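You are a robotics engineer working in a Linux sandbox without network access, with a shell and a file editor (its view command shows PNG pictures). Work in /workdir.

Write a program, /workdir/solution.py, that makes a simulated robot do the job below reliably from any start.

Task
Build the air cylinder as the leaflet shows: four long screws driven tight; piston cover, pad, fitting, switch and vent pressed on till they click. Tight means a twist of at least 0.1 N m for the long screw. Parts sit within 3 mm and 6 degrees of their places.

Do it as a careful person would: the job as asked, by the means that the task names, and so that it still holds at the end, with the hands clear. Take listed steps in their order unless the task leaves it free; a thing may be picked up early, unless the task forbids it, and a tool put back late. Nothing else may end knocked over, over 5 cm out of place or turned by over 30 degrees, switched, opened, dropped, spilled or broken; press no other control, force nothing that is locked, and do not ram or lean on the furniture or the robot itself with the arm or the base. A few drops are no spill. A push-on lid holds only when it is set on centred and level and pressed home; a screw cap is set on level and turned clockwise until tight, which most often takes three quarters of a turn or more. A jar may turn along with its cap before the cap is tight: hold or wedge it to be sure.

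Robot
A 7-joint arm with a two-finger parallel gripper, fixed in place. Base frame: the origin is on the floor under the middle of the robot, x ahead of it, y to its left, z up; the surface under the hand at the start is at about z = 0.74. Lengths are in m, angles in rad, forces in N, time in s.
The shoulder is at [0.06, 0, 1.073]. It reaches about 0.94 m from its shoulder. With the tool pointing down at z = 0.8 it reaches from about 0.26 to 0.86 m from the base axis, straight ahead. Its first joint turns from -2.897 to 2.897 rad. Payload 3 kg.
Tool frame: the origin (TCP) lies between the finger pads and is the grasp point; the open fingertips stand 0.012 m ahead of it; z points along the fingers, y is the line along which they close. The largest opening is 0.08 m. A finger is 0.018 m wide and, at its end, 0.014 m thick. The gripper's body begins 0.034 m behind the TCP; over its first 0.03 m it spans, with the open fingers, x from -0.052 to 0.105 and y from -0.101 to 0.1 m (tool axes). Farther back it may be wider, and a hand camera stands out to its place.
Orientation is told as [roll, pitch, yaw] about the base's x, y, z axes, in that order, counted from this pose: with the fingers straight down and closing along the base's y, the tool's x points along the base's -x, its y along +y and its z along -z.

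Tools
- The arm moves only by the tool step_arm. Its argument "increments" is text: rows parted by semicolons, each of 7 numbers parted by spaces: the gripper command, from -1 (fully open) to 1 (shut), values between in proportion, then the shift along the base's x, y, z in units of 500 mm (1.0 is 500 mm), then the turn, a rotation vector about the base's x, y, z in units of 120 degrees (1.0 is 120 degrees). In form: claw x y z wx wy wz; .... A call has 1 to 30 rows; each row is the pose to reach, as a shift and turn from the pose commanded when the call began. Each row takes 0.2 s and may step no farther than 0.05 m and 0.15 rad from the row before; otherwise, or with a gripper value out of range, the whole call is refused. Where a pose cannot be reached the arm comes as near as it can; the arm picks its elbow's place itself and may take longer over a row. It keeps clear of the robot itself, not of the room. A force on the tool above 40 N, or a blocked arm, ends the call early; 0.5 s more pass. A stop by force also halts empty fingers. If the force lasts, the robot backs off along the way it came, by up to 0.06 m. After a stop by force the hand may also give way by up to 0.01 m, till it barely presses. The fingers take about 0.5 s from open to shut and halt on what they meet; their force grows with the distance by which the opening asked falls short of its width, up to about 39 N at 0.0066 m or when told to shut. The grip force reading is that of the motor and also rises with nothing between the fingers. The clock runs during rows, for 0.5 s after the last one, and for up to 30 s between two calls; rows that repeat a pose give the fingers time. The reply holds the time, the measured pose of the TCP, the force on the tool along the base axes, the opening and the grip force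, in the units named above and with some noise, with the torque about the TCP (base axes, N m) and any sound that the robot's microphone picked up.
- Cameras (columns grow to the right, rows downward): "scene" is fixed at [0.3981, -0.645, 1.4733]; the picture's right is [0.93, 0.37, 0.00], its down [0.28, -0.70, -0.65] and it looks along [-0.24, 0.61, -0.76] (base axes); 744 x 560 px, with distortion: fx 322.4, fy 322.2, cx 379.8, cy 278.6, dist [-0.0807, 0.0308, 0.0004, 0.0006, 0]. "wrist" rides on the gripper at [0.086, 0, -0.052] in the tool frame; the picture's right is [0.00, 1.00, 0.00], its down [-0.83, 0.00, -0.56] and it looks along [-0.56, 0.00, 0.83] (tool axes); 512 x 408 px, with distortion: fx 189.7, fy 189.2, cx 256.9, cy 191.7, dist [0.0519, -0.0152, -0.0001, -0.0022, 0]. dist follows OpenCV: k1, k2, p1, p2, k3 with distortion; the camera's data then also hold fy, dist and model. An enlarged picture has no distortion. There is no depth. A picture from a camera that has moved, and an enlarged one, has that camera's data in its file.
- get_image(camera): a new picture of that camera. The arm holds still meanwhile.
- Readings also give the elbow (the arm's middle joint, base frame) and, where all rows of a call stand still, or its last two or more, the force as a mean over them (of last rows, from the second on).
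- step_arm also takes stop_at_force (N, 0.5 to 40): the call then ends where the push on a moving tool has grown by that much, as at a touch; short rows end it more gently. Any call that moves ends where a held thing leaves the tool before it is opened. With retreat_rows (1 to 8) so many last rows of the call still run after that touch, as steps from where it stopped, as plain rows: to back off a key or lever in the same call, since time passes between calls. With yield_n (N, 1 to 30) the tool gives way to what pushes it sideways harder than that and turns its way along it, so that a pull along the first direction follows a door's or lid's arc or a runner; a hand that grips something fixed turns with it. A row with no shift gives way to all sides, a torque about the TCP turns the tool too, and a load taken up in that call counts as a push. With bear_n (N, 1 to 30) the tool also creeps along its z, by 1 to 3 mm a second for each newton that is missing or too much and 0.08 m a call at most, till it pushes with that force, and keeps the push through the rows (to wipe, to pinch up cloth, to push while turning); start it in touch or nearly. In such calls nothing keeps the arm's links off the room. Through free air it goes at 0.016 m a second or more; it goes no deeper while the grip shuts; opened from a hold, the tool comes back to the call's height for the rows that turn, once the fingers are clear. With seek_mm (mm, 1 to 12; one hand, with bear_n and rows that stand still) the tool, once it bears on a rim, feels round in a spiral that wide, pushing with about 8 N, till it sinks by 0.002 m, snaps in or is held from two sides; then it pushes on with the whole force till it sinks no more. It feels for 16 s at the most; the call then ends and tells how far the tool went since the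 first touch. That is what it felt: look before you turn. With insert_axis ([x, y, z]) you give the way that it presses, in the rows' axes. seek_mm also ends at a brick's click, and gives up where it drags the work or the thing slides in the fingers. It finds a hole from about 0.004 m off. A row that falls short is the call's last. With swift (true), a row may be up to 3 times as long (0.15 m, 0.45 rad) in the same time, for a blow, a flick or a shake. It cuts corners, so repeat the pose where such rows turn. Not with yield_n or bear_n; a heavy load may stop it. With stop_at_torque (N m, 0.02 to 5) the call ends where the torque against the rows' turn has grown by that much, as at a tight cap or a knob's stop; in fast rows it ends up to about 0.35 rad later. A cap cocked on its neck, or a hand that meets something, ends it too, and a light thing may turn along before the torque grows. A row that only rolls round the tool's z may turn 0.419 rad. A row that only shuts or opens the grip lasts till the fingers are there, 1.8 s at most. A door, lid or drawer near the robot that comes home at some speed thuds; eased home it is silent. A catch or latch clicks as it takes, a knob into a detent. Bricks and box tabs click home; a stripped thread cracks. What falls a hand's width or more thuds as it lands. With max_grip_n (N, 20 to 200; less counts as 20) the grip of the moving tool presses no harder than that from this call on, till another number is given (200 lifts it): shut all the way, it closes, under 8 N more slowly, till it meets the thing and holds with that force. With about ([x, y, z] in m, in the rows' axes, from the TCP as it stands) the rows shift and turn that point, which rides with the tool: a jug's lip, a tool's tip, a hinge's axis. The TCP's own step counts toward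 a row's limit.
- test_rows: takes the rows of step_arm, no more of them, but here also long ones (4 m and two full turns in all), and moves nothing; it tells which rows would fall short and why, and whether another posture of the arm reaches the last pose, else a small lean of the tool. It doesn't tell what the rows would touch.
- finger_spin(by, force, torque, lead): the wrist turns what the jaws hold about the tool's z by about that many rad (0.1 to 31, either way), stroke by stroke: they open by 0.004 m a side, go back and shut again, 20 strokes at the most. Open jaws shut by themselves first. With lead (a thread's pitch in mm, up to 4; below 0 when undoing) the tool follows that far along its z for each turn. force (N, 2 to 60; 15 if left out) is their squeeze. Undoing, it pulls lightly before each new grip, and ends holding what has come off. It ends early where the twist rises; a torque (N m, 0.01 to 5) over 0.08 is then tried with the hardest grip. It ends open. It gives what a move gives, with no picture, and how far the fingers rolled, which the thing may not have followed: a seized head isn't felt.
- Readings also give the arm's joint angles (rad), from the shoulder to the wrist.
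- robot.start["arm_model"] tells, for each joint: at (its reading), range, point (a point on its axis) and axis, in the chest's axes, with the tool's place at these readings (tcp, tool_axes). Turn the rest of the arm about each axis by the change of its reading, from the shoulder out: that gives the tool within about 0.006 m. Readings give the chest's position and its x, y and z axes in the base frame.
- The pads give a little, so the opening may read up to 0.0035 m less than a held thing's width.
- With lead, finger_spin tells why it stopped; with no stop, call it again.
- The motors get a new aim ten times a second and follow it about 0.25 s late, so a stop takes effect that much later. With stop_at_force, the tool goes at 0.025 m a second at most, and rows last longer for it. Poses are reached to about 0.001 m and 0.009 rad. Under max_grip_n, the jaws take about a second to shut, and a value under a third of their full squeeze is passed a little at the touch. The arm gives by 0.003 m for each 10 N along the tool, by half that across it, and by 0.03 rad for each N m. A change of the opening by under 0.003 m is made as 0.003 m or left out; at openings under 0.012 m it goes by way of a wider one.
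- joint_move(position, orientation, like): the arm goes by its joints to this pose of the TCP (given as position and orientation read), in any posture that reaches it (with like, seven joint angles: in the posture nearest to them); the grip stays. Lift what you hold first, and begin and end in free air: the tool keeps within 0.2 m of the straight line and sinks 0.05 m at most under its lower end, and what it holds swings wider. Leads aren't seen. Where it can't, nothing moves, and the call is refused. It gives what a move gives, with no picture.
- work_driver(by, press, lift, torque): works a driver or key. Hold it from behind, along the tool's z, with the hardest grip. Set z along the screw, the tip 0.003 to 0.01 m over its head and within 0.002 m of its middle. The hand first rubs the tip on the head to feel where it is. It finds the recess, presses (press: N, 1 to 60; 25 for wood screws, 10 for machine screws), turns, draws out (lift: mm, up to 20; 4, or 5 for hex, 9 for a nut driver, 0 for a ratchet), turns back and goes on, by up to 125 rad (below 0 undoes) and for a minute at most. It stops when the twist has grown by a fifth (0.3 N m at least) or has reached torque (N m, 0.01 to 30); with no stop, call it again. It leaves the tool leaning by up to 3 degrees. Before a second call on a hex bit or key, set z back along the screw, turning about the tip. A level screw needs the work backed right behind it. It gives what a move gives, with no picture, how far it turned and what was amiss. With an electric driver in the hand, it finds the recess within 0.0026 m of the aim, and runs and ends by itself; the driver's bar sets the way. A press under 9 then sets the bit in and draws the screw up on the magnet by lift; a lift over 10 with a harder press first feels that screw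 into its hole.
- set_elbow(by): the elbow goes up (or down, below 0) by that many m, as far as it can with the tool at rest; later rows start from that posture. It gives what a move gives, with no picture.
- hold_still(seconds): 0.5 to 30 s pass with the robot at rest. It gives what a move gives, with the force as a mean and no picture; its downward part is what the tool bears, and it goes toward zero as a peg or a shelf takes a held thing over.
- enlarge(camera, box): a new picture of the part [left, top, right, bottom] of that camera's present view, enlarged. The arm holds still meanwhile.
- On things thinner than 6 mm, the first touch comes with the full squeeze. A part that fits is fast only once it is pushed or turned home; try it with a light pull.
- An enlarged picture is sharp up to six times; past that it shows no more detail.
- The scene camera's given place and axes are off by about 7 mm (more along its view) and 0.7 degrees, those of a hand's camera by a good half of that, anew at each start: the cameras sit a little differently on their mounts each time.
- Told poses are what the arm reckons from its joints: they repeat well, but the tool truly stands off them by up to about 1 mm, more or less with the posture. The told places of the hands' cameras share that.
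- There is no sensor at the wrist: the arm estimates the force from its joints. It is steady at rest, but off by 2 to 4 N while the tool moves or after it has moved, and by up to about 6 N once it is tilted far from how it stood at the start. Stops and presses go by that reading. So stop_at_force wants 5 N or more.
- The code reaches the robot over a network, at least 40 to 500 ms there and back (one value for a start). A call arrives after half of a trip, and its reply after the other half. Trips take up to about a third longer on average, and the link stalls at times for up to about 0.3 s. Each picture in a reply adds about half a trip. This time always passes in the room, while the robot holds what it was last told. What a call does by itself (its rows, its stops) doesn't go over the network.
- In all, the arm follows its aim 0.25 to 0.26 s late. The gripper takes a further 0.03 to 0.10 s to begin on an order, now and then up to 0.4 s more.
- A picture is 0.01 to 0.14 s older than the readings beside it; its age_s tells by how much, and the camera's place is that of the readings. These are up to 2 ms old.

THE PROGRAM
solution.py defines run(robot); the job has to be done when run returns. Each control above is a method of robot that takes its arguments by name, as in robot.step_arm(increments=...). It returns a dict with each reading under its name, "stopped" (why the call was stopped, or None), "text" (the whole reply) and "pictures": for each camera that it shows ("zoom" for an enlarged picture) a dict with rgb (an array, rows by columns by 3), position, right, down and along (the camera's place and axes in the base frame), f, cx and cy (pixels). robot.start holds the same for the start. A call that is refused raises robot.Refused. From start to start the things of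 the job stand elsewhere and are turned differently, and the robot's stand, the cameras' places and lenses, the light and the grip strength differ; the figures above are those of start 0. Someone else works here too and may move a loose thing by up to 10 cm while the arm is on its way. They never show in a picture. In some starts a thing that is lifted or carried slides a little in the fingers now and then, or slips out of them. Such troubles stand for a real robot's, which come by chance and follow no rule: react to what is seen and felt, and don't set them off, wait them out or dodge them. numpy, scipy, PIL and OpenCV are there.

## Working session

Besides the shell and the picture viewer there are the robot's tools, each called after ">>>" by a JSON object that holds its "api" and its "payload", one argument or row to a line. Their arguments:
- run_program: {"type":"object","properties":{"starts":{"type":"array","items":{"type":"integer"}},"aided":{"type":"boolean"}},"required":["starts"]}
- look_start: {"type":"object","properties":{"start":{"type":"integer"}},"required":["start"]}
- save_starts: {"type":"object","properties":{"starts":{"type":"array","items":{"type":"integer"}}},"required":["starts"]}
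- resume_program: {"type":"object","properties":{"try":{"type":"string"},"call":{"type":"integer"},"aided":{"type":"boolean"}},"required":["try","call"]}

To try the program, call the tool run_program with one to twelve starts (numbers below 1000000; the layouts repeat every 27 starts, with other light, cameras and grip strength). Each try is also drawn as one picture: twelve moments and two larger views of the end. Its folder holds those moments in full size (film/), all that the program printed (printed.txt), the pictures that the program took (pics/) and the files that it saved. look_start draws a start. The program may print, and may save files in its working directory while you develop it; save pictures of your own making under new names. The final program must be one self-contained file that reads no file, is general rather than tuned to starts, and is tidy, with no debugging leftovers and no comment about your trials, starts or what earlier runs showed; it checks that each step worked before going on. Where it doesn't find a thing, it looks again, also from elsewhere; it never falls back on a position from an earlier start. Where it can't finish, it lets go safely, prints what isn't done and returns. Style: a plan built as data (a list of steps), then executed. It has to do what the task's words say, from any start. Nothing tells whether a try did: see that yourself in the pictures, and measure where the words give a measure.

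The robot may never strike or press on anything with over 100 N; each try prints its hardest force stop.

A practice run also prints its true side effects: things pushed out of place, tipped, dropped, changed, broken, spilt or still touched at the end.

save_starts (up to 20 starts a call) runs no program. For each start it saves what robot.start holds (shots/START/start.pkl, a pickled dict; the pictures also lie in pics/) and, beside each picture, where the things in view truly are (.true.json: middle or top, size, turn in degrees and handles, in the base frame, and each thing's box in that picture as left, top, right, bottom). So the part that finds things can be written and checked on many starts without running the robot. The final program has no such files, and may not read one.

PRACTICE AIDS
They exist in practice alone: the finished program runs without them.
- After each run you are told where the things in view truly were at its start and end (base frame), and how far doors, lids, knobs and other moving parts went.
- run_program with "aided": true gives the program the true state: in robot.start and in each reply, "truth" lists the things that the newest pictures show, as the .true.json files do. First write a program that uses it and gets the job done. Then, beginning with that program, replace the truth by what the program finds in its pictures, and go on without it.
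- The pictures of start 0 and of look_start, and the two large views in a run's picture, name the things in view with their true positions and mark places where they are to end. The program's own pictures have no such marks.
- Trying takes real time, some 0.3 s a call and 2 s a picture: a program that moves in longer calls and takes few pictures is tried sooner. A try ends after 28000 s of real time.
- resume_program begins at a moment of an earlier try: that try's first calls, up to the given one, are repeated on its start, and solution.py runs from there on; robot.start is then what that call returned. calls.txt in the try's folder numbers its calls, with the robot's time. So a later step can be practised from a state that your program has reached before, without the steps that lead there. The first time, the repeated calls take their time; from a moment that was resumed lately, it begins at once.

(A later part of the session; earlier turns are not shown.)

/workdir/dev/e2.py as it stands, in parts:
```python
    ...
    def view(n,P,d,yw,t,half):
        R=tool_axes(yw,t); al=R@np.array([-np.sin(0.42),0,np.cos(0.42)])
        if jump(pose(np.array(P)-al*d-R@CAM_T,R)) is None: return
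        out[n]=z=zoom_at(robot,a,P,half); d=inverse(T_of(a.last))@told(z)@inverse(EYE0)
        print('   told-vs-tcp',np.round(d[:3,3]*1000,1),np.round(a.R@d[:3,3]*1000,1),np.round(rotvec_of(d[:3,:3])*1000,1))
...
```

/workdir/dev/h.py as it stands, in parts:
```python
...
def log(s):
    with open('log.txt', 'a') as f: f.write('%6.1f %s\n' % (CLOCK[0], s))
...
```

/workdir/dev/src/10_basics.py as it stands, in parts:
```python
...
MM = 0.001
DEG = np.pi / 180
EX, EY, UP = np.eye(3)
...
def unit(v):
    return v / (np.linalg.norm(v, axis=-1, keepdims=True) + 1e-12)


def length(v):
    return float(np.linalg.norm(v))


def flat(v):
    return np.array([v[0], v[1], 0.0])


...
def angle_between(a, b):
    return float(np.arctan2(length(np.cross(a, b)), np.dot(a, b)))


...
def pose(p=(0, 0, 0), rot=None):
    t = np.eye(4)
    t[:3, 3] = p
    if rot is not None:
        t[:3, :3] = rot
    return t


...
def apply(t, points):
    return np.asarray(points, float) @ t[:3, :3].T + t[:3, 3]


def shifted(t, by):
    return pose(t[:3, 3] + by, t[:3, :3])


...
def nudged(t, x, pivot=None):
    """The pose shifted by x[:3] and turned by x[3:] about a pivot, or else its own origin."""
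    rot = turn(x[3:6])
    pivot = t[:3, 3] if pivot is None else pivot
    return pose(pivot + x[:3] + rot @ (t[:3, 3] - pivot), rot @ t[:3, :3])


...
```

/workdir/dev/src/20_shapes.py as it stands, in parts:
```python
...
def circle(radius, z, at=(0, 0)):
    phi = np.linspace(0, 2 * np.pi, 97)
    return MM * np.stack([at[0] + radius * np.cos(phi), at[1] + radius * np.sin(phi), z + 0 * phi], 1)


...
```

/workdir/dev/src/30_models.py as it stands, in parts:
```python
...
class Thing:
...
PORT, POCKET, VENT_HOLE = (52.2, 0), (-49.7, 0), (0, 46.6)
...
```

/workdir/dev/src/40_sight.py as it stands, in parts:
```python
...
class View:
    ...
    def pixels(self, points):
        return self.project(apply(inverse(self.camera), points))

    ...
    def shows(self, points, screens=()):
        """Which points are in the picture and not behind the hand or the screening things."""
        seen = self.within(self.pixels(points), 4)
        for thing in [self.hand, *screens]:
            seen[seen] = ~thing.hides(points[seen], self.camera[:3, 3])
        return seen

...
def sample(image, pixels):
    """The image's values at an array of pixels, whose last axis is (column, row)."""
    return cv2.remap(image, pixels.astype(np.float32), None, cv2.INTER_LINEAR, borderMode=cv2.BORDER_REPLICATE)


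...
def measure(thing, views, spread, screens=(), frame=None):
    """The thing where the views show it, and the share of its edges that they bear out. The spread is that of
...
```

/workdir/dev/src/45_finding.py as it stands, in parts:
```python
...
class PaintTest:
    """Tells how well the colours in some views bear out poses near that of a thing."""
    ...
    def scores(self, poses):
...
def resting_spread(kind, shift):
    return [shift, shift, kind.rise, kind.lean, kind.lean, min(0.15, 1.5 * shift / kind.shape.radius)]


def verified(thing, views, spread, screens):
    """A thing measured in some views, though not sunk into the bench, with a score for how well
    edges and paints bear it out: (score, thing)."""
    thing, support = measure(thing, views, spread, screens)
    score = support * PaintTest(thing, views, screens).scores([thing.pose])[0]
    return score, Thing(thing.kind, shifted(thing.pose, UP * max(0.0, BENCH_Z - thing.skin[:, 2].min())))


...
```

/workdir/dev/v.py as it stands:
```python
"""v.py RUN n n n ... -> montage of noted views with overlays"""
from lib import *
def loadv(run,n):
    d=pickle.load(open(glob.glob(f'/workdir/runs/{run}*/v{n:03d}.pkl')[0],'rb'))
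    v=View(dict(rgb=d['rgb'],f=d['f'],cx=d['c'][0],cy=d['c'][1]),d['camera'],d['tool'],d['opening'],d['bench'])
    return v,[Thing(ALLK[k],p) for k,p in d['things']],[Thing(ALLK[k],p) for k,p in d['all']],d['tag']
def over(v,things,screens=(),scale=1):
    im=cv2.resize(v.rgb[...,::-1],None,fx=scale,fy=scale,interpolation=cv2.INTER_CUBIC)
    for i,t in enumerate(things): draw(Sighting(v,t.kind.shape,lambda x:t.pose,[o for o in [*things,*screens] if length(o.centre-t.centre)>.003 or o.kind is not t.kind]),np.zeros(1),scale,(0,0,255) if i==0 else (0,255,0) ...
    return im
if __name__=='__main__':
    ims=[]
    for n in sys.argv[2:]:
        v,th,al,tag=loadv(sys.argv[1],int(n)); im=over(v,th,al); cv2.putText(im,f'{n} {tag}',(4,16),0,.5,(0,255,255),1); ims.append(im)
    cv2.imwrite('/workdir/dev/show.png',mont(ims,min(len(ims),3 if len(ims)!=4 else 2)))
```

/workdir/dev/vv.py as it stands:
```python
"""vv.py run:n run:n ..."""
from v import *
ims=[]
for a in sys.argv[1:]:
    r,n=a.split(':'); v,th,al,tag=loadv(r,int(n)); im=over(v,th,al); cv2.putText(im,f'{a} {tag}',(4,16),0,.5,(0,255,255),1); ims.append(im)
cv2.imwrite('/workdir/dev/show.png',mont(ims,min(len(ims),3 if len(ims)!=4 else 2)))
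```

```bash
cd /workdir/dev; export OMP_NUM_THREADS=1 OPENBLAS_NUM_THREADS=1; cat > q2.py <<'E'
from v import *
for run,n in (('041_start218',84),('041_start218',86),('041_start219',23)):
    v,th,al,tag=loadv(run,n); t=th[0]; work=[o for o in al if o.kind is not t.kind and length(flat(o.centre-t.centre))<0.07]
    print(run,n,[o.kind.name for o in work])
    for lift in np.arange(-12 if '219' in run else 0,21,4)*MM:
        g=Thing(t.kind,shifted(t.pose,UP*lift))
        for sp in ([0.7*MM,0.7*MM,1.5*MM,.03,.03,.03],[1*MM,1*MM,1.5*MM,.08,.08,.03]):
            s,sup=measure(g,[v],sp,work); p=PaintTest(s,[v],work).scores([s.pose])[0]
            print('  lift %3d sup %.2f paint %.2f off %s lean %.1f |'%(lift/MM,sup,p,np.round((s.centre-t.centre)/MM,1),angle_between(s.pose[:3,2],UP)/DEG),end='')
        print()
E
python3 q2.py; cd ..; echo; grep -B1 -A2 ' touch ' runs/03[3-9]*/log.txt runs/041*/log.txt | grep -A3 'locate' | grep -v pressing | grep -B1 -A1 touch | cut -c6-140 | grep -v 'STATE\|^$' | head -80
```

```text
041_start218 84 ['fixture', 'gasket', 'fitting', 'switch', 'rod', 'seal', 'magnet', 'seal', 'piston cover', 'spring', 'bumper', 'barrel', 'front cap', 'long screw', 'long screw', 'long screw', 'long screw', 'bush']
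  lift   0 sup 0.16 paint 0.34 off [-1.  -0.8 -3. ] lean 1.1 |  lift   0 sup 0.18 paint 0.33 off [-2.6 -0.6 -2.5] lean 5.7 |
  lift   4 sup 0.23 paint 0.54 off [0.5 0.5 7.1] lean 1.1 |  lift   4 sup 0.21 paint 0.56 off [0.7 0.7 6.8] lean 3.4 |
  lift   8 sup 0.19 paint 0.61 off [ 0.5  0.6 11.3] lean 0.3 |  lift   8 sup 0.27 paint 0.68 off [ 0.8  0.9 12. ] lean 14.9 |
  lift  12 sup 0.17 paint 0.65 off [ 0.8  0.9 13.9] lean 2.1 |  lift  12 sup 0.27 paint 0.66 off [ 0.5  0.6 12.5] lean 12.4 |
  lift  16 sup 0.15 paint 0.63 off [ 0.4  0.4 15.1] lean 1.9 |  lift  16 sup 0.21 paint 0.67 off [ 0.2  0.4 15.3] lean 13.8 |
  lift  20 sup 0.15 paint 0.62 off [-0.4 -0.  17.8] lean 0.3 |  lift  20 sup 0.21 paint 0.65 off [-1.1 -0.9 18.4] lean 13.2 |
041_start218 86 ['fixture', 'gasket', 'fitting', 'switch', 'rod', 'seal', 'magnet', 'seal', 'piston cover', 'spring', 'bumper', 'barrel', 'front cap', 'long screw', 'long screw', 'long screw', 'long screw', 'bush']
  lift   0 sup 0.18 paint 0.35 off [-0.8 -2.2 -4.3] lean 1.4 |  lift   0 sup 0.21 paint 0.32 off [-1.4 -2.4 -2.7] lean 6.6 |
  lift   4 sup 0.25 paint 0.54 off [0.9 0.2 6.6] lean 0.9 |  lift   4 sup 0.26 paint 0.56 off [1.1 0.3 6.3] lean 2.8 |
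  lift   8 sup 0.22 paint 0.63 off [ 0.6  0.2 10.5] lean 1.0 |  lift   8 sup 0.29 paint 0.67 off [ 1.   0.5 11.3] lean 11.1 |
  lift  12 sup 0.22 paint 0.61 off [ 0.  -0.2 11.3] lean 0.6 |  lift  12 sup 0.32 paint 0.68 off [ 0.6  0.2 12.5] lean 13.5 |
  lift  16 sup 0.21 paint 0.64 off [ 0.3 -0.  14.6] lean 2.0 |  lift  16 sup 0.27 paint 0.64 off [ 0.3  0.1 15.2] lean 12.0 |
  lift  20 sup 0.18 paint 0.62 off [-0.4 -0.2 17.9] lean 0.3 |  lift  20 sup 0.24 paint 0.63 off [-0.8 -0.8 17.5] lean 12.2 |
041_start219 23 ['fixture', 'gasket', 'fitting', 'switch', 'rod']
  lift -12 sup 0.26 paint 0.71 off [ 1.8  0.4 -9.9] lean 1.5 |  lift -12 sup 0.27 paint 0.73 off [  2.1   0.4 -10.6] lean 2.4 |
  lift  -8 sup 0.29 paint 0.71 off [ 1.2  0.3 -6.5] lean 1.1 |  lift  -8 sup 0.29 paint 0.74 off [ 1.9  0.5 -6.4] lean 4.9 |
  lift  -4 sup 0.32 paint 0.72 off [ 0.6  0.2 -2.9] lean 0.8 |  lift  -4 sup 0.36 paint 0.74 off [ 1.2  0.3 -2.2] lean 7.9 |
  lift   0 sup 0.33 paint 0.72 off [0.  0.  0.3] lean 1.4 |  lift   0 sup 0.43 paint 0.77 off [0.8 0.1 0.9] lean 10.1 |
  lift   4 sup 0.34 paint 0.72 off [-0.5 -0.1  3.4] lean 1.8 |  lift   4 sup 0.62 paint 0.78 off [-0.  -0.5  5.4] lean 15.1 |
  lift   8 sup 0.30 paint 0.67 off [-1.3 -1.   7.8] lean 2.3 |  lift   8 sup 0.71 paint 0.75 off [-0.4 -0.7  7.2] lean 17.3 |
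  lift  12 sup 0.35 paint 0.72 off [-0.8 -0.9  9.2] lean 1.2 |  lift  12 sup 0.39 paint 0.62 off [-1.6 -1.1  9.9] lean 6.2 |
  lift  16 sup 0.33 paint 0.71 off [-1.4 -1.1 12.3] lean 1.5 |  lift  16 sup 0.37 paint 0.63 off [-2.1 -1.  13.7] lean 10.2 |
  lift  20 sup 0.26 paint 0.70 off [-2.4 -1.  17.1] lean 1.4 |  lift  20 sup 0.33 paint 0.64 off [-2.9 -1.2 17.6] lean 10.9 |

034_start157/log.txt- 436.0 locate front cap score=0.15 off=[0.00 0.00 0.00] lean=0.01 yaw=0.00 shift=[-0.27 -0.55 0.16] #50
034_start157/log.txt: 441.7 touch height=-9.18 fall=0.00 force=[-0.30 1.60 0.70]
034_start157/log.txt- 443.2 TROUBLE the front cap has gone astray 
034_start157/log.txt- 479.1 locate front cap score=0.15 off=[0.00 0.00 0.00] lean=0.01 yaw=0.00 shift=[-0.34 0.98 0.06] #55
034_start157/log.txt: 490.8 touch height=-8.58 fall=0.00 force=[-0.20 0.60 0.60]
034_start157/log.txt- 492.2 TROUBLE the front cap has gone astray 
034_start157/log.txt- 585.1 locate front cap score=0.15 off=[0.00 0.00 0.00] lean=0.01 yaw=0.00 shift=[-0.64 -0.54 0.01] #61
034_start157/log.txt: 595.8 touch height=-9.48 fall=0.00 force=[-0.40 0.30 0.00]
034_start157/log.txt- 597.1 TROUBLE the front cap has gone astray 
034_start173/log.txt-1039.1 locate pad score=0.15 off=[0.00 0.00 0.00] lean=0.01 yaw=0.00 shift=[0.15 1.00 -0.81] #93
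034_start173/log.txt:1046.5 touch height=-9.16 fall=0.00 force=[-1.40 -0.20 0.40]
034_start173/log.txt-1048.3 TROUBLE the pad has gone astray 
041_start219/log.txt- 363.1 locate seal score=0.27 off=[-0.44 0.80 16.00] lean=0.78 yaw=0.00 shift=[0.05 -0.17 -0.54] #24
041_start219/log.txt: 379.8 touch height=5.89 fall=5.41 force=[1.90 3.30 3.00]
041_start219/log.txt- 381.8 locate seal score=0.15 off=[0.00 0.00 0.00] lean=0.02 yaw=0.00 shift=[-0.18 0.02 0.25] #25
041_start238/log.txt-1835.1 locate pad score=0.15 off=[0.00 0.00 0.00] lean=0.00 yaw=0.00 shift=[0.18 0.72 0.02] #161
041_start238/log.txt:1840.4 touch height=-9.35 fall=0.00 force=[0.60 0.00 -0.90]
041_start238/log.txt-1841.8 TROUBLE the pad has gone astray 
041_start238/log.txt-2181.4 locate pad score=0.15 off=[0.00 0.00 0.00] lean=0.00 yaw=0.00 shift=[0.01 0.69 0.01] #185
041_start238/log.txt:2188.4 touch height=-8.75 fall=0.00 force=[0.60 0.50 -0.40]
041_start238/log.txt-2189.8 TROUBLE the pad has gone astray 
```

```bash
cd /workdir/dev; export OMP_NUM_THREADS=1 OPENBLAS_NUM_THREADS=1; python3 vv.py 041_start238:88 041_start238:89 041_start238:106 041_start238:91 041_start216:48 041_start216:50 041_start225:49 041_start225:51 041_start217:80
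```

```text
(no output)
```

View /workdir/dev/show.png

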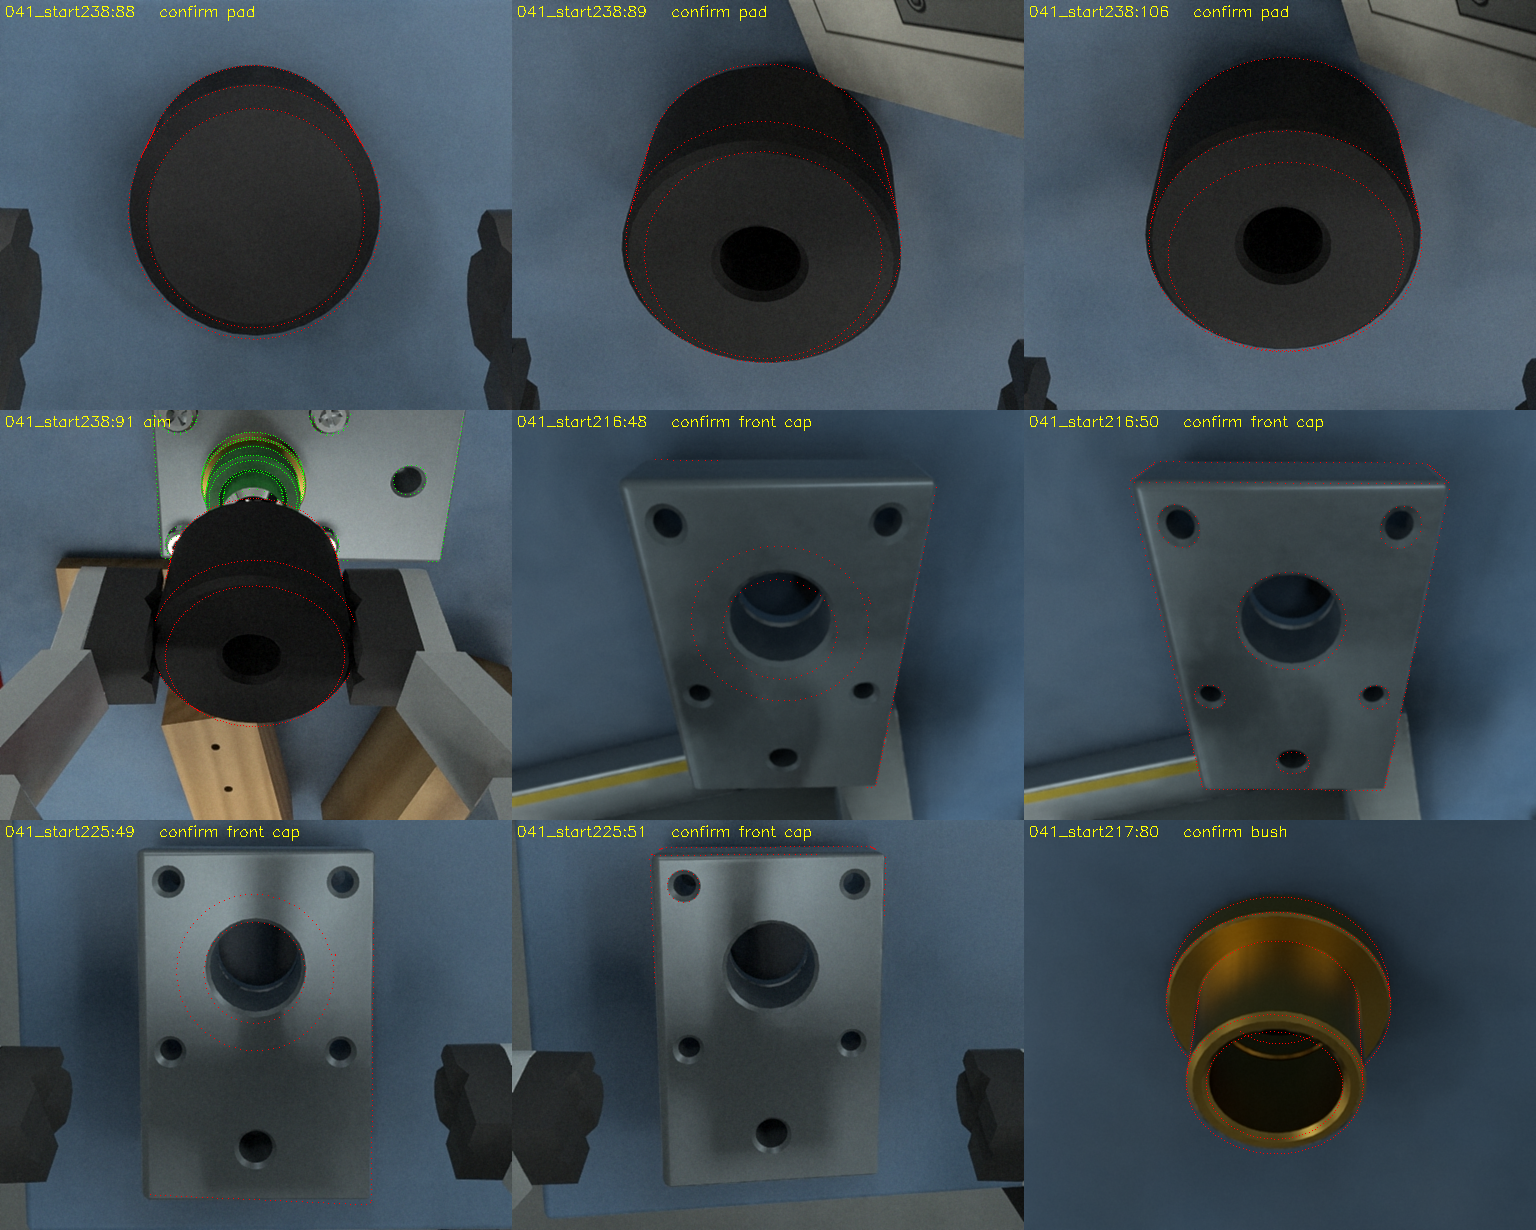

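```bash
cd /workdir/dev; export OMP_NUM_THREADS=1 OPENBLAS_NUM_THREADS=1; cat > q3.py <<'E'
from v import *
import re
from multiprocessing import Pool
def hs(thing, view, x,y,z,radius):
    rings = [apply(thing.pose, circle(r, z, (x, y))) for r in (radius / 2, radius + 2.5)]
    sight = view.camera[:3, 3] - rings[0][0]
    if (abs(unit(sight) @ thing.pose[:3, 2]) > 0.6 and radius * MM * view.f > 3 * length(sight) and view.shows(np.vstack(rings), [thing]).mean() > 0.8):
        mouth, face = (np.median(sample(view.tones[..., 1], view.pixels(points)[None])) for points in rings)
        return '%.2f'%(face-mouth)
jobs=[]
for f in sorted(glob.glob('/workdir/runs/03[4-9]*/log.txt')+glob.glob('/workdir/runs/041*/log.txt')):
    for l in open(f):
        m=re.search(r'confirm (front cap|pad) score=([\d.]+).*#(\d+)',l)
        if m and float(m[2])>.15: jobs.append((f.split('/')[-2],int(m[3]),m[1]))
def work(j):
    run,n,k=j; v,th,al,tag=loadv(run,n); t=th[0]; out='%s:%d %s up=%.2f '%(run,n,k,t.pose[2,2])
    mid=t.kind.shape.solids[0].centre
    if t.pose[2,2]<-.7: t=Thing(t.kind,t.pose@nudged(pose(),np.r_[0,0,0,np.pi*EY],mid))
    for name,g in (('U',t),('D',Thing(t.kind,t.pose@nudged(pose(),np.r_[0,0,0,np.pi*EY],mid)))):
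        s,g=verified(g,[v],np.maximum(resting_spread(t.kind,1.5*MM),MM),[])
        H=list(t.kind.holes)+[(*VENT_HOLE,0,4)] if k!='pad' else [(0,0,0,5),(0,0,23.5,5)]
        out+='| %s %.2f %s '%(name,s,' '.join(filter(None,(hs(g,v,*h) for h in H))))
    return out
cv2.setNumThreads(1)
with Pool(2) as p:
    for o in p.imap(work,sorted(jobs,key=lambda j:j[2])): print(o)
E
python3 q3.py
```

```text
034_start139:49 front cap up=0.99 | U 0.45 0.68 0.58 0.77 0.45 0.60 0.46 | D 0.38 0.79 0.45 0.69 0.60 0.39 0.46 
034_start149:47 front cap up=0.98 | U 0.47 0.66 1.17 0.54 1.25 0.83 1.26 | D 0.33 0.54 1.25 0.66 1.17 0.86 1.26 
034_start153:48 front cap up=0.99 | U 0.50 0.72 1.02 0.45 1.07 0.93 0.77 | D 0.37 0.62 1.18 0.91 1.01 0.90 0.78 
034_start157:46 front cap up=0.99 | U 0.36 0.00 -0.00 -0.00 0.01 -0.03 -0.00 | D 0.28 0.00 -0.01 0.00 0.01 -0.05 -0.03 
034_start157:51 front cap up=0.96 | U 0.48 0.93 1.28 0.79 0.79 0.71 0.99 | D 0.37 0.77 0.79 0.93 1.26 0.57 1.00 
034_start157:56 front cap up=-1.00 | U 0.43 0.00 0.01 | D 0.42 -0.18 -0.08 
034_start157:57 front cap up=-0.00 | U 0.33 0.51 0.49 0.05 | D 0.27 0.48 0.51 0.03 
034_start157:62 front cap up=-1.00 | U 0.32 -0.02 0.08 -0.05 -0.01 0.05 -0.26 | D 0.29 -0.02 0.02 -0.00 0.02 0.04 0.00 
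034_start157:63 front cap up=-1.00 | U 0.33 0.02 0.01 -0.00 0.01 0.12 -0.32 | D 0.29 0.02 -0.00 0.04 0.03 0.14 0.05 
034_start157:64 front cap up=-1.00 | U 0.39 0.00 0.03 0.03 0.03 0.03 -0.30 | D 0.32 0.04 0.01 0.01 0.02 0.01 0.18 
034_start157:65 front cap up=-1.00 | U 0.38 -0.02 0.03 0.02 0.03 0.03 -0.22 | D 0.33 0.01 0.01 0.00 -0.02 0.01 -0.10 
034_start157:66 front cap up=-1.00 | U 0.38 -0.00 0.03 0.00 0.04 0.02 -0.30 | D 0.34 0.01 0.01 -0.01 0.05 0.03 0.97 
034_start157:67 front cap up=-1.00 | U 0.38 0.00 0.03 -0.01 0.02 0.01 -0.30 | D 0.34 0.02 -0.00 -0.00 0.03 -0.00 0.98 
034_start157:68 front cap up=-1.00 | U 0.43 -0.01 0.30 -0.02 -0.02 0.01 -0.48 | D 0.40 -0.00 0.04 -0.01 0.18 0.00 -0.48 
034_start157:69 front cap up=-1.00 | U 0.37 -0.00 0.03 0.01 -0.00 0.01 -0.31 | D 0.32 0.03 -0.02 0.01 0.01 0.01 0.22 
034_start157:70 front cap up=-1.00 | U 0.36 0.00 0.02 0.02 0.02 -0.01 -0.32 | D 0.34 0.01 0.02 0.00 0.03 0.03 1.02 
034_start157:71 front cap up=-1.00 | U 0.37 -0.01 0.01 0.01 0.03 0.04 -0.29 | D 0.33 0.01 0.02 0.02 0.03 0.07 0.20 
034_start157:72 front cap up=-1.00 | U 0.37 -0.02 0.00 0.04 0.05 0.04 -0.31 | D 0.34 0.03 0.04 0.02 0.02 0.03 0.22 
034_start157:73 front cap up=-1.00 | U 0.43 -0.01 0.23 -0.02 -0.00 0.01 -0.46 | D 0.41 -0.01 0.03 -0.01 0.12 0.01 -0.44 
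034_start157:74 front cap up=-1.00 | U 0.34 -0.01 -0.01 0.02 0.02 0.00 -0.28 | D 0.29 0.02 0.01 0.00 -0.01 0.01 0.72 
034_start157:75 front cap up=-1.00 | U 0.36 0.01 0.35 -0.05 -0.02 -0.01 -0.48 | D 0.32 0.00 0.01 0.01 0.15 0.03 0.07 
034_start157:76 front cap up=-1.00 | U 0.35 -0.00 0.06 -0.00 0.00 0.08 -0.39 | D 0.31 0.02 -0.00 -0.02 -0.01 0.09 0.95 
034_start157:77 front cap up=-1.00 | U 0.33 -0.03 0.03 0.02 0.02 0.04 -0.28 | D 0.29 -0.03 0.00 -0.01 0.00 0.04 0.26 
034_start157:78 front cap up=-1.00 | U 0.45 -0.01 0.25 -0.02 -0.00 0.01 -0.46 | D 0.41 -0.01 0.03 -0.01 0.14 0.01 -0.46 
034_start157:79 front cap up=-1.00 | U 0.37 -0.01 0.02 0.01 0.04 0.03 -0.29 | D 0.34 0.01 0.03 -0.00 0.01 0.03 0.33 
034_start157:80 front cap up=-1.00 | U 0.36 -0.01 -0.00 -0.03 0.04 0.01 -0.28 | D 0.33 0.00 0.03 0.01 0.02 0.04 0.14 
034_start157:81 front cap up=-1.00 | U 0.39 0.00 0.03 -0.10 0.01 0.08 -0.30 | D 0.33 0.02 -0.01 0.00 -0.02 0.04 0.45 
034_start157:82 front cap up=-1.00 | U 0.35 -0.01 0.05 0.01 -0.00 0.02 -0.32 | D 0.30 -0.01 0.03 0.02 0.01 0.03 0.36 
034_start157:83 front cap up=-1.00 | U 0.43 -0.01 0.24 -0.02 -0.02 0.02 -0.48 | D 0.41 -0.01 0.03 0.00 0.13 0.02 -0.47 
034_start157:84 front cap up=-1.00 | U 0.34 -0.01 0.04 -0.01 0.01 0.02 -0.34 | D 0.30 -0.03 0.03 0.00 -0.02 0.02 0.36 
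034_start157:85 front cap up=-1.00 | U 0.32 -0.03 0.06 -0.03 0.00 0.14 -0.33 | D 0.28 -0.01 0.01 -0.03 -0.00 0.19 0.34 
034_start157:86 front cap up=-1.00 | U 0.35 -0.01 0.05 -0.01 -0.00 0.05 -0.31 | D 0.30 -0.03 0.02 -0.01 -0.01 0.06 0.25 
034_start157:87 front cap up=-1.00 | U 0.35 0.08 0.58 -0.06 -0.02 -0.03 -0.44 | D 0.33 -0.01 0.00 0.06 -0.05 -0.04 0.48 
034_start157:88 front cap up=-1.00 | U 0.43 -0.01 0.19 -0.01 0.00 0.00 -0.45 | D 0.41 -0.00 0.02 -0.00 0.09 0.00 -0.45 
034_start157:89 front cap up=-1.00 | U 0.34 0.04 0.57 0.03 0.06 -0.06 0.06 | D 0.30 0.00 0.00 0.09 -0.00 -0.02 0.32 
034_start157:90 front cap up=-1.00 | U 0.35 0.09 0.56 -0.04 -0.01 -0.05 -0.49 | D 0.30 0.00 0.01 0.09 -0.05 -0.04 0.38 
034_start157:91 front cap up=-1.00 | U 0.45 -0.00 0.27 -0.02 0.01 0.00 -0.43 | D 0.41 -0.01 0.02 -0.00 0.17 -0.00 -0.47 
034_start163:46 front cap up=1.00 | U 0.40 0.96 0.61 1.05 1.17 0.80 0.86 | D 0.30 1.09 1.21 1.05 0.73 0.72 0.90 
034_start168:46 front cap up=0.98 | U 0.45 0.59 0.58 0.62 0.65 0.56 0.64 | D 0.37 0.61 0.57 0.56 0.54 0.38 0.64 
034_start170:45 front cap up=1.00 | U 0.49 1.06 1.10 1.36 1.15 0.94 1.03 | D 0.38 1.55 1.20 1.11 1.07 0.92 1.07 
034_start173:50 front cap up=0.99 | U 0.49 0.58 0.92 0.76 0.67 1.18 0.39 | D 0.32 0.76 0.66 0.56 0.93 1.06 0.39 
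034_start175:49 front cap up=1.00 | U 0.41  | D 0.33  
034_start185:47 front cap up=1.00 | U 0.33 0.70 0.87 1.06 1.10 0.68 1.31 | D 0.35 1.09 1.14 0.74 1.24 0.68 1.42 
034_start185:48 front cap up=-1.00 | U 0.36 0.01 0.05 -0.00 0.07 0.00 -0.03 | D 0.30 -0.01 0.08 0.01 0.05 0.00 -0.03 
034_start185:49 front cap up=-1.00 | U 0.42 -0.11 0.83 -0.16 0.80 1.00 0.01 | D 0.39 0.72 1.05 0.52 1.04 0.95 0.01 
034_start185:50 front cap up=0.09 | U 0.54  | D 0.51  
034_start186:2 front cap up=1.00 | U 0.46 0.58 0.58 0.59 0.48 0.32 0.56 | D 0.37 0.57 0.47 0.59 0.58 0.38 0.56 
034_start186:47 front cap up=1.00 | U 0.45 1.16 0.40 0.93 0.65 0.82 0.64 | D 0.32 1.02 0.95 1.26 0.84 0.81 0.80 
034_start187:48 front cap up=1.00 | U 0.44 0.91 1.08 1.11 1.52 0.97 1.35 | D 0.32 1.13 1.49 0.91 1.13 0.83 1.34 
035_start157:1 front cap up=0.99 | U 0.55 0.75 0.85 1.03 0.60 0.81 0.83 | D 0.41 1.03 0.62 0.75 0.88 0.63 0.83 
036_start185:1 front cap up=1.00 | U 0.51 0.80 1.07 1.10 1.10 0.71 1.32 | D 0.30 1.23 1.17 0.80 1.06 0.68 1.32 
037_start204:45 front cap up=1.00 | U 0.45 0.76 0.59 0.91 0.74 1.26 0.35 | D 0.41 0.93 0.94 0.84 0.75 1.22 0.40 
037_start205:1 front cap up=0.99 | U 0.46 0.63 0.52 0.60 0.50 0.48 0.57 | D 0.40 0.59 0.52 0.60 0.52 0.32 0.56 
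037_start205:7 front cap up=1.00 | U 0.48 0.80 0.49 0.95 0.59 1.06 0.57 | D 0.40 0.95 0.59 0.80 0.50 0.37 0.57 
037_start205:48 front cap up=1.00 | U 0.49 1.13 0.92 0.95 0.86 1.33 0.38 | D 0.41 0.93 0.93 1.14 0.93 1.35 0.41 
037_start206:48 front cap up=1.00 | U 0.52 0.90 0.45 0.84 0.44 0.54 0.33 | D 0.39 0.86 0.44 0.91 0.47 0.38 0.33 
037_start207:46 front cap up=0.99 | U 0.52 0.57 1.02 0.51 1.02 0.93 0.77 | D 0.33 0.57 1.14 0.68 1.00 0.74 0.76 
037_start208:2 front cap up=0.99 | U 0.46 0.61 0.71 0.83 0.57 0.50 0.79 | D 0.37 0.85 0.61 0.61 0.71 0.40 0.79 
037_start208:48 front cap up=1.00 | U 0.42 1.24 0.03 0.70 0.64 0.92 0.48 | D 0.33 0.75 1.51 1.36 1.14 0.92 1.36 
037_start209:47 front cap up=1.00 | U 0.38 1.17 0.83 1.47 1.09 0.65 0.99 | D 0.29 1.46 1.17 1.16 0.88 0.63 1.02 
037_start210:28 front cap up=0.99 | U 0.42 0.45 0.45 0.76 0.45 0.44 0.49 | D 0.36 0.80 0.50 0.49 0.51 0.29 0.53 
037_start210:49 front cap up=1.00 | U 0.44 0.83 0.72 0.74 1.55 0.92 1.07 | D 0.37 0.76 1.77 0.86 0.82 0.80 1.13 
037_start211:48 front cap up=0.99 | U 0.50 0.90 0.97 0.91 0.59 0.86 0.79 | D 0.39 0.91 0.60 0.90 0.98 0.66 0.79 
037_start212:45 front cap up=1.00 | U 0.44 0.85 1.47 1.04 1.26 0.62 1.65 | D 0.25 1.01 1.12 0.86 1.43 0.59 1.65 
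037_start213:2 front cap up=1.00 | U 0.46 0.84 0.79 0.62 0.53 0.38 0.67 | D 0.39 0.62 0.52 0.84 0.79 0.41 0.67 
037_start213:48 front cap up=1.00 | U 0.43 1.24 0.66 0.93 0.60 0.77 0.68 | D 0.37 1.05 0.82 1.32 0.97 0.92 0.89 
037_start214:46 front cap up=0.99 | U 0.41 1.05 1.02 1.25 1.15 0.84 1.24 | D 0.32 1.25 1.14 1.06 1.01 0.76 1.24 
037_start215:47 front cap up=1.00 | U 0.45 1.01 0.71 1.06 1.31 0.84 1.02 | D 0.32 1.06 1.29 1.02 0.70 0.57 1.01 
041_start216:48 front cap up=-0.99 | U 0.27 0.74 0.24 1.05 0.21 0.57 0.15 | D 0.26 1.07 0.79 0.80 0.99 0.44 0.77 
041_start216:49 front cap up=-1.00 | U 0.34 0.78 0.88 1.06 0.78 0.57 0.76 | D 0.26 1.06 0.82 0.81 0.97 0.43 0.77 
041_start216:50 front cap up=1.00 | U 0.33 0.76 0.92 1.10 0.71 0.61 0.71 | D 0.28 1.10 0.82 0.77 1.08 0.44 0.76 
041_start217:45 front cap up=1.00 | U 0.37 0.94 0.55 1.18 1.15 0.81 0.75 | D 0.30 1.20 1.21 1.04 0.64 0.63 0.75 
041_start218:46 front cap up=1.00 | U 0.53 1.16 0.93 1.14 0.87 0.93 0.67 | D 0.36 1.15 0.96 1.24 0.94 0.94 0.68 
041_start219:2 front cap up=1.00 | U 0.43 1.17 1.46 1.09 1.43 1.15 1.64 | D 0.36 1.18 1.43 1.25 1.45 0.79 1.65 
041_start219:39 front cap up=1.00 | U 0.46  | D 0.33  
041_start220:49 front cap up=0.99 | U 0.38 0.68 0.46 0.69 0.37 0.48 0.39 | D 0.31 0.74 0.40 0.70 0.49 0.25 0.39 
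041_start221:52 front cap up=1.00 | U 0.44 0.73 1.37 0.66 1.51 0.94 1.41 | D 0.32 0.68 1.52 0.71 1.37 0.98 1.40 
041_start222:46 front cap up=0.99 | U 0.52  | D 0.40  
041_start223:45 front cap up=0.96 | U 0.43 1.04 1.38 0.84 1.43 0.90 1.52 | D 0.31 0.79 1.46 1.05 1.41 0.83 1.53 
041_start224:47 front cap up=1.00 | U 0.56 1.10 0.94 1.46 1.18 0.90 0.93 | D 0.31 1.58 1.33 1.13 0.94 0.94 0.94 
041_start225:3 front cap up=1.00 | U 0.44 1.89 1.32 1.73 1.25 1.19 0.55 | D 0.32 1.74 1.25 1.90 1.33 1.19 0.55 
041_start225:49 front cap up=-1.00 | U 0.47 0.99 0.79 1.30 0.82 0.95 0.66 | D 0.24 1.34 1.10 1.01 0.94 0.97 0.68 
041_start225:50 front cap up=-0.99 | U 0.37 0.97 -0.02 1.23 -0.02 0.79 -0.02 | D 0.33 1.29 0.85 1.05 1.00 0.81 0.80 
041_start225:51 front cap up=1.00 | U 0.43 1.10 0.94 1.25 0.71 0.79 0.74 | D 0.35 1.24 0.72 1.09 0.95 0.66 0.76 
041_start234:46 front cap up=0.99 | U 0.53 0.74 1.02 0.56 1.14 0.93 0.78 | D 0.36 0.75 1.29 0.80 1.03 0.85 0.78 
041_start238:49 front cap up=0.99 | U 0.52 0.79 1.03 1.05 0.59 0.76 0.75 | D 0.41 1.05 0.60 0.80 1.04 0.65 0.76 
034_start139:88 pad up=1.00 | U 0.41 -0.01 | D 0.31 -0.02 
034_start149:86 pad up=1.00 | U 0.44 0.01 | D 0.41 0.01 
034_start153:88 pad up=1.00 | U 0.36 0.00 | D 0.30 0.01 
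034_start153:89 pad up=1.00 | U 0.13 0.05 | D 0.10 0.06 
034_start153:90 pad up=1.00 | U 0.22 -0.00 | D 0.13 -0.00 
034_start153:91 pad up=1.00 | U 0.11 0.04 | D 0.09 -0.01 
034_start153:92 pad up=1.00 | U 0.41 -0.04 | D 0.29 -0.04 
034_start163:85 pad up=1.00 | U 0.44 0.01 | D 0.41 0.02 
034_start168:85 pad up=1.00 | U 0.39 -0.01 | D 0.34 -0.02 
034_start170:84 pad up=1.00 | U 0.40 0.01 | D 0.41 0.00 
034_start173:89 pad up=1.00 | U 0.44 0.01 | D 0.33 0.01 
034_start173:94 pad up=0.01 | U 0.25  | D 0.23  
034_start175:88 pad up=1.00 | U 0.42  | D 0.29  
034_start186:86 pad up=1.00 | U 0.45 0.02 | D 0.33 0.01 
034_start187:87 pad up=1.00 | U 0.41 -0.00 | D 0.42 -0.00 
037_start204:84 pad up=1.00 | U 0.35  | D 0.26  
037_start205:87 pad up=1.00 | U 0.45 -0.01 | D 0.37 -0.01 
037_start206:87 pad up=1.00 | U 0.47 0.01 | D 0.39 0.01 
037_start207:85 pad up=1.00 | U 0.37 0.02 | D 0.28 0.01 
037_start207:86 pad up=1.00 | U 0.17 0.03 | D 0.12 0.02 
037_start207:87 pad up=1.00 | U 0.38 -0.01 | D 0.31 0.00 
037_start207:90 pad up=1.00 | U 0.15 -0.02 | D 0.16 -0.03 
037_start207:91 pad up=0.03 | U 0.42  | D 0.34  
037_start207:108 pad up=0.02 | U 0.31  | D 0.28  
037_start207:125 pad up=-0.00 | U 0.39 0.02 | D 0.32 0.01 
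037_start209:88 pad up=1.00 | U 0.43 -0.02 | D 0.39 -0.02 
037_start210:88 pad up=1.00 | U 0.34  | D 0.23  
037_start211:87 pad up=1.00 | U 0.35  | D 0.27  
037_start212:84 pad up=1.00 | U 0.38  | D 0.29  
037_start213:87 pad up=1.00 | U 0.48 -0.00 | D 0.44 0.01 
037_start214:85 pad up=1.00 | U 0.43  | D 0.31  
037_start215:86 pad up=1.00 | U 0.34  | D 0.30  
041_start216:89 pad up=1.00 | U 0.42  | D 0.29 -0.00 
041_start216:90 pad up=1.00 | U 0.35  | D 0.27  
041_start220:88 pad up=1.00 | U 0.40 -0.01 | D 0.29 -0.02 
041_start221:1 pad up=1.00 | U 0.37 -0.01 | D 0.22 -0.02 
041_start221:2 pad up=1.00 | U 0.38 -0.02 | D 0.16 -0.02 
041_start221:3 pad up=1.00 | U 0.37 -0.02 | D 0.15 -0.03 
041_start221:4 pad up=1.00 | U 0.39 -0.04 | D 0.18 -0.05 
041_start221:5 pad up=1.00 | U 0.40 -0.04 | D 0.16 -0.03 
041_start221:6 pad up=1.00 | U 0.38 -0.04 | D 0.15 -0.03 
041_start221:91 pad up=1.00 | U 0.43  | D 0.32  
041_start221:92 pad up=1.00 | U 0.34  | D 0.26  
041_start222:85 pad up=1.00 | U 0.37 -0.00 | D 0.28 -0.02 
041_start223:85 pad up=1.00 | U 0.38 -0.01 | D 0.31 -0.01 
041_start224:86 pad up=1.00 | U 0.42 -0.01 | D 0.43 -0.01 
041_start225:90 pad up=1.00 | U 0.36  | D 0.29  
041_start234:85 pad up=1.00 | U 0.36 0.02 | D 0.29 0.01 
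041_start234:86 pad up=1.00 | U 0.38 0.01 | D 0.30 0.00 
041_start234:87 pad up=1.00 | U 0.30 0.01 | D 0.25 0.01 
041_start234:88 pad up=1.00 | U 0.15 0.01 | D 0.08 0.04 
041_start234:89 pad up=1.00 | U 0.41 -0.01 | D 0.39 -0.00 
041_start234:90 pad up=1.00 | U 0.41 -0.02 | D 0.41 -0.03 
041_start238:88 pad up=1.00 | U 0.54 -0.01 | D 0.48 -0.01 
041_start238:89 pad up=1.00 | U 0.25 1.14 | D 0.27 1.14 
041_start238:106 pad up=1.00 | U 0.26 1.08 | D 0.34 1.20 
041_start238:123 pad up=1.00 | U 0.29 1.03 | D 0.34 1.15 
041_start238:140 pad up=1.00 | U 0.30 1.04 | D 0.37 1.17 
041_start238:157 pad up=1.00 | U 0.42  | D 0.42  
041_start238:162 pad up=0.04 | U 0.39 -0.02 | D 0.32 0.02 
041_start238:163 pad up=1.00 | U 0.50 0.57 | D 0.49 0.57 
041_start238:181 pad up=1.00 | U 0.35  | D 0.39 1.02 
041_start238:186 pad up=1.00 | U 0.34 0.00 | D 0.29 0.01 
```

```bash
cd /workdir; python3 - <<'E'
import glob,re,collections
D=collections.defaultdict(list)
for f in sorted(glob.glob('runs/03[4-7]*/log.txt')+glob.glob('runs/041*/log.txt')):
    k=None
    for l in open(f):
        m=re.search(r'STATE \d+ .*: (put the (.*) in its place|.*)',l)
        if m: k=m[2] or m[1]
        m=re.search(r'lowered short=([-\d.]+) fall=([-\d.]+)',l)
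        if m: D[k].append((float(m[1]),float(m[2]),f.split('/')[1][-3:]))
for k,v in D.items():
    print(k,len(v),'fall med %.1f'%sorted(x[1] for x in v)[len(v)//2],[(a,b,c) for a,b,c in v if a>2][:14])
E
grep -h 'locate' runs/03[4-7]*/log.txt runs/041*/log.txt | awk '{k=$3; for(i=1;i<=NF;i++) if($i ~ /^score=/){split($i,a,"="); s=a[2]}; n[k]++; if(s>0.151 && (!(k in mn) || s<mn[k])) mn[k]=s; t[k]+=s; if(s<0.151) z[k]++} END{for(k in n) print k,n[k],"mean",t[k]/n[k],"min",mn[k],"unseen",z[k]}'
```

```text
gasket 35 fall med 5.0 []
fitting 36 fall med 4.0 []
switch 36 fall med 0.0 [(2.07, 0.0, '157'), (2.11, 0.0, '215'), (2.1, 0.0, '219')]
rod 36 fall med 0.0 []
seal 72 fall med 110.2 []
magnet 35 fall med 103.3 []
piston cover 35 fall med 86.3 []
spring 36 fall med 50.3 [(44.22, 49.07, '209')]
bumper 35 fall med 29.8 []
barrel 35 fall med 26.4 []
front cap 38 fall med 0.0 [(5.3, 0.0, '185')]
long screw 133 fall med 19.1 []
put the electric driver back in its rack 32 fall med 0.0 []
bush 31 fall med 9.1 []
wiper 31 fall med 5.2 [(3.46, 5.2, '215'), (8.46, 4.8, '218')]
pad 89 fall med 0.0 [(9.41, 0.0, '139'), (8.48, 0.0, '153'), (2.16, 7.16, '163'), (9.3, 0.0, '168'), (3.34, 0.0, '173'), (9.72, 1.44, '175'), (8.62, 0.0, '186'), (8.4, 0.0, '205'), (8.7, 0.0, '206'), (14.5, 0.0, '207'), (13.4, 0.0, '207'), (5.2, 0.0, '207'), (15.32, 0.0, '207'), (14.21, 0.0, '207')]
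vent 29 fall med 0.0 [(2.04, 0.0, '216')]
wiper 33 mean 0.37 min 0.29 unseen 3
barrel 35 mean 0.626571 min 0.51 unseen 
rod 36 mean 0.495556 min 0.35 unseen 
switch 36 mean 0.576111 min 0.39 unseen 
front 40 mean 0.611 min 0.56 unseen 6
pad 37 mean 0.506486 min 0.33 unseen 6
fitting 36 mean 0.476389 min 0.20 unseen 
piston 35 mean 0.751714 min 0.67 unseen 
gasket 36 mean 0.618056 min 0.41 unseen 
bush 31 mean 0.567097 min 0.50 unseen 
bumper 35 mean 0.391143 min 0.32 unseen 
magnet 39 mean 0.41641 min 0.16 unseen 
long 133 mean 0.627519 min 0.31 unseen 
spring 36 mean 0.483889 min 0.41 unseen 
seal 78 mean 0.581154 min 0.21 unseen 2
vent 29 mean 0.506207 min 0.38 unseen 
```

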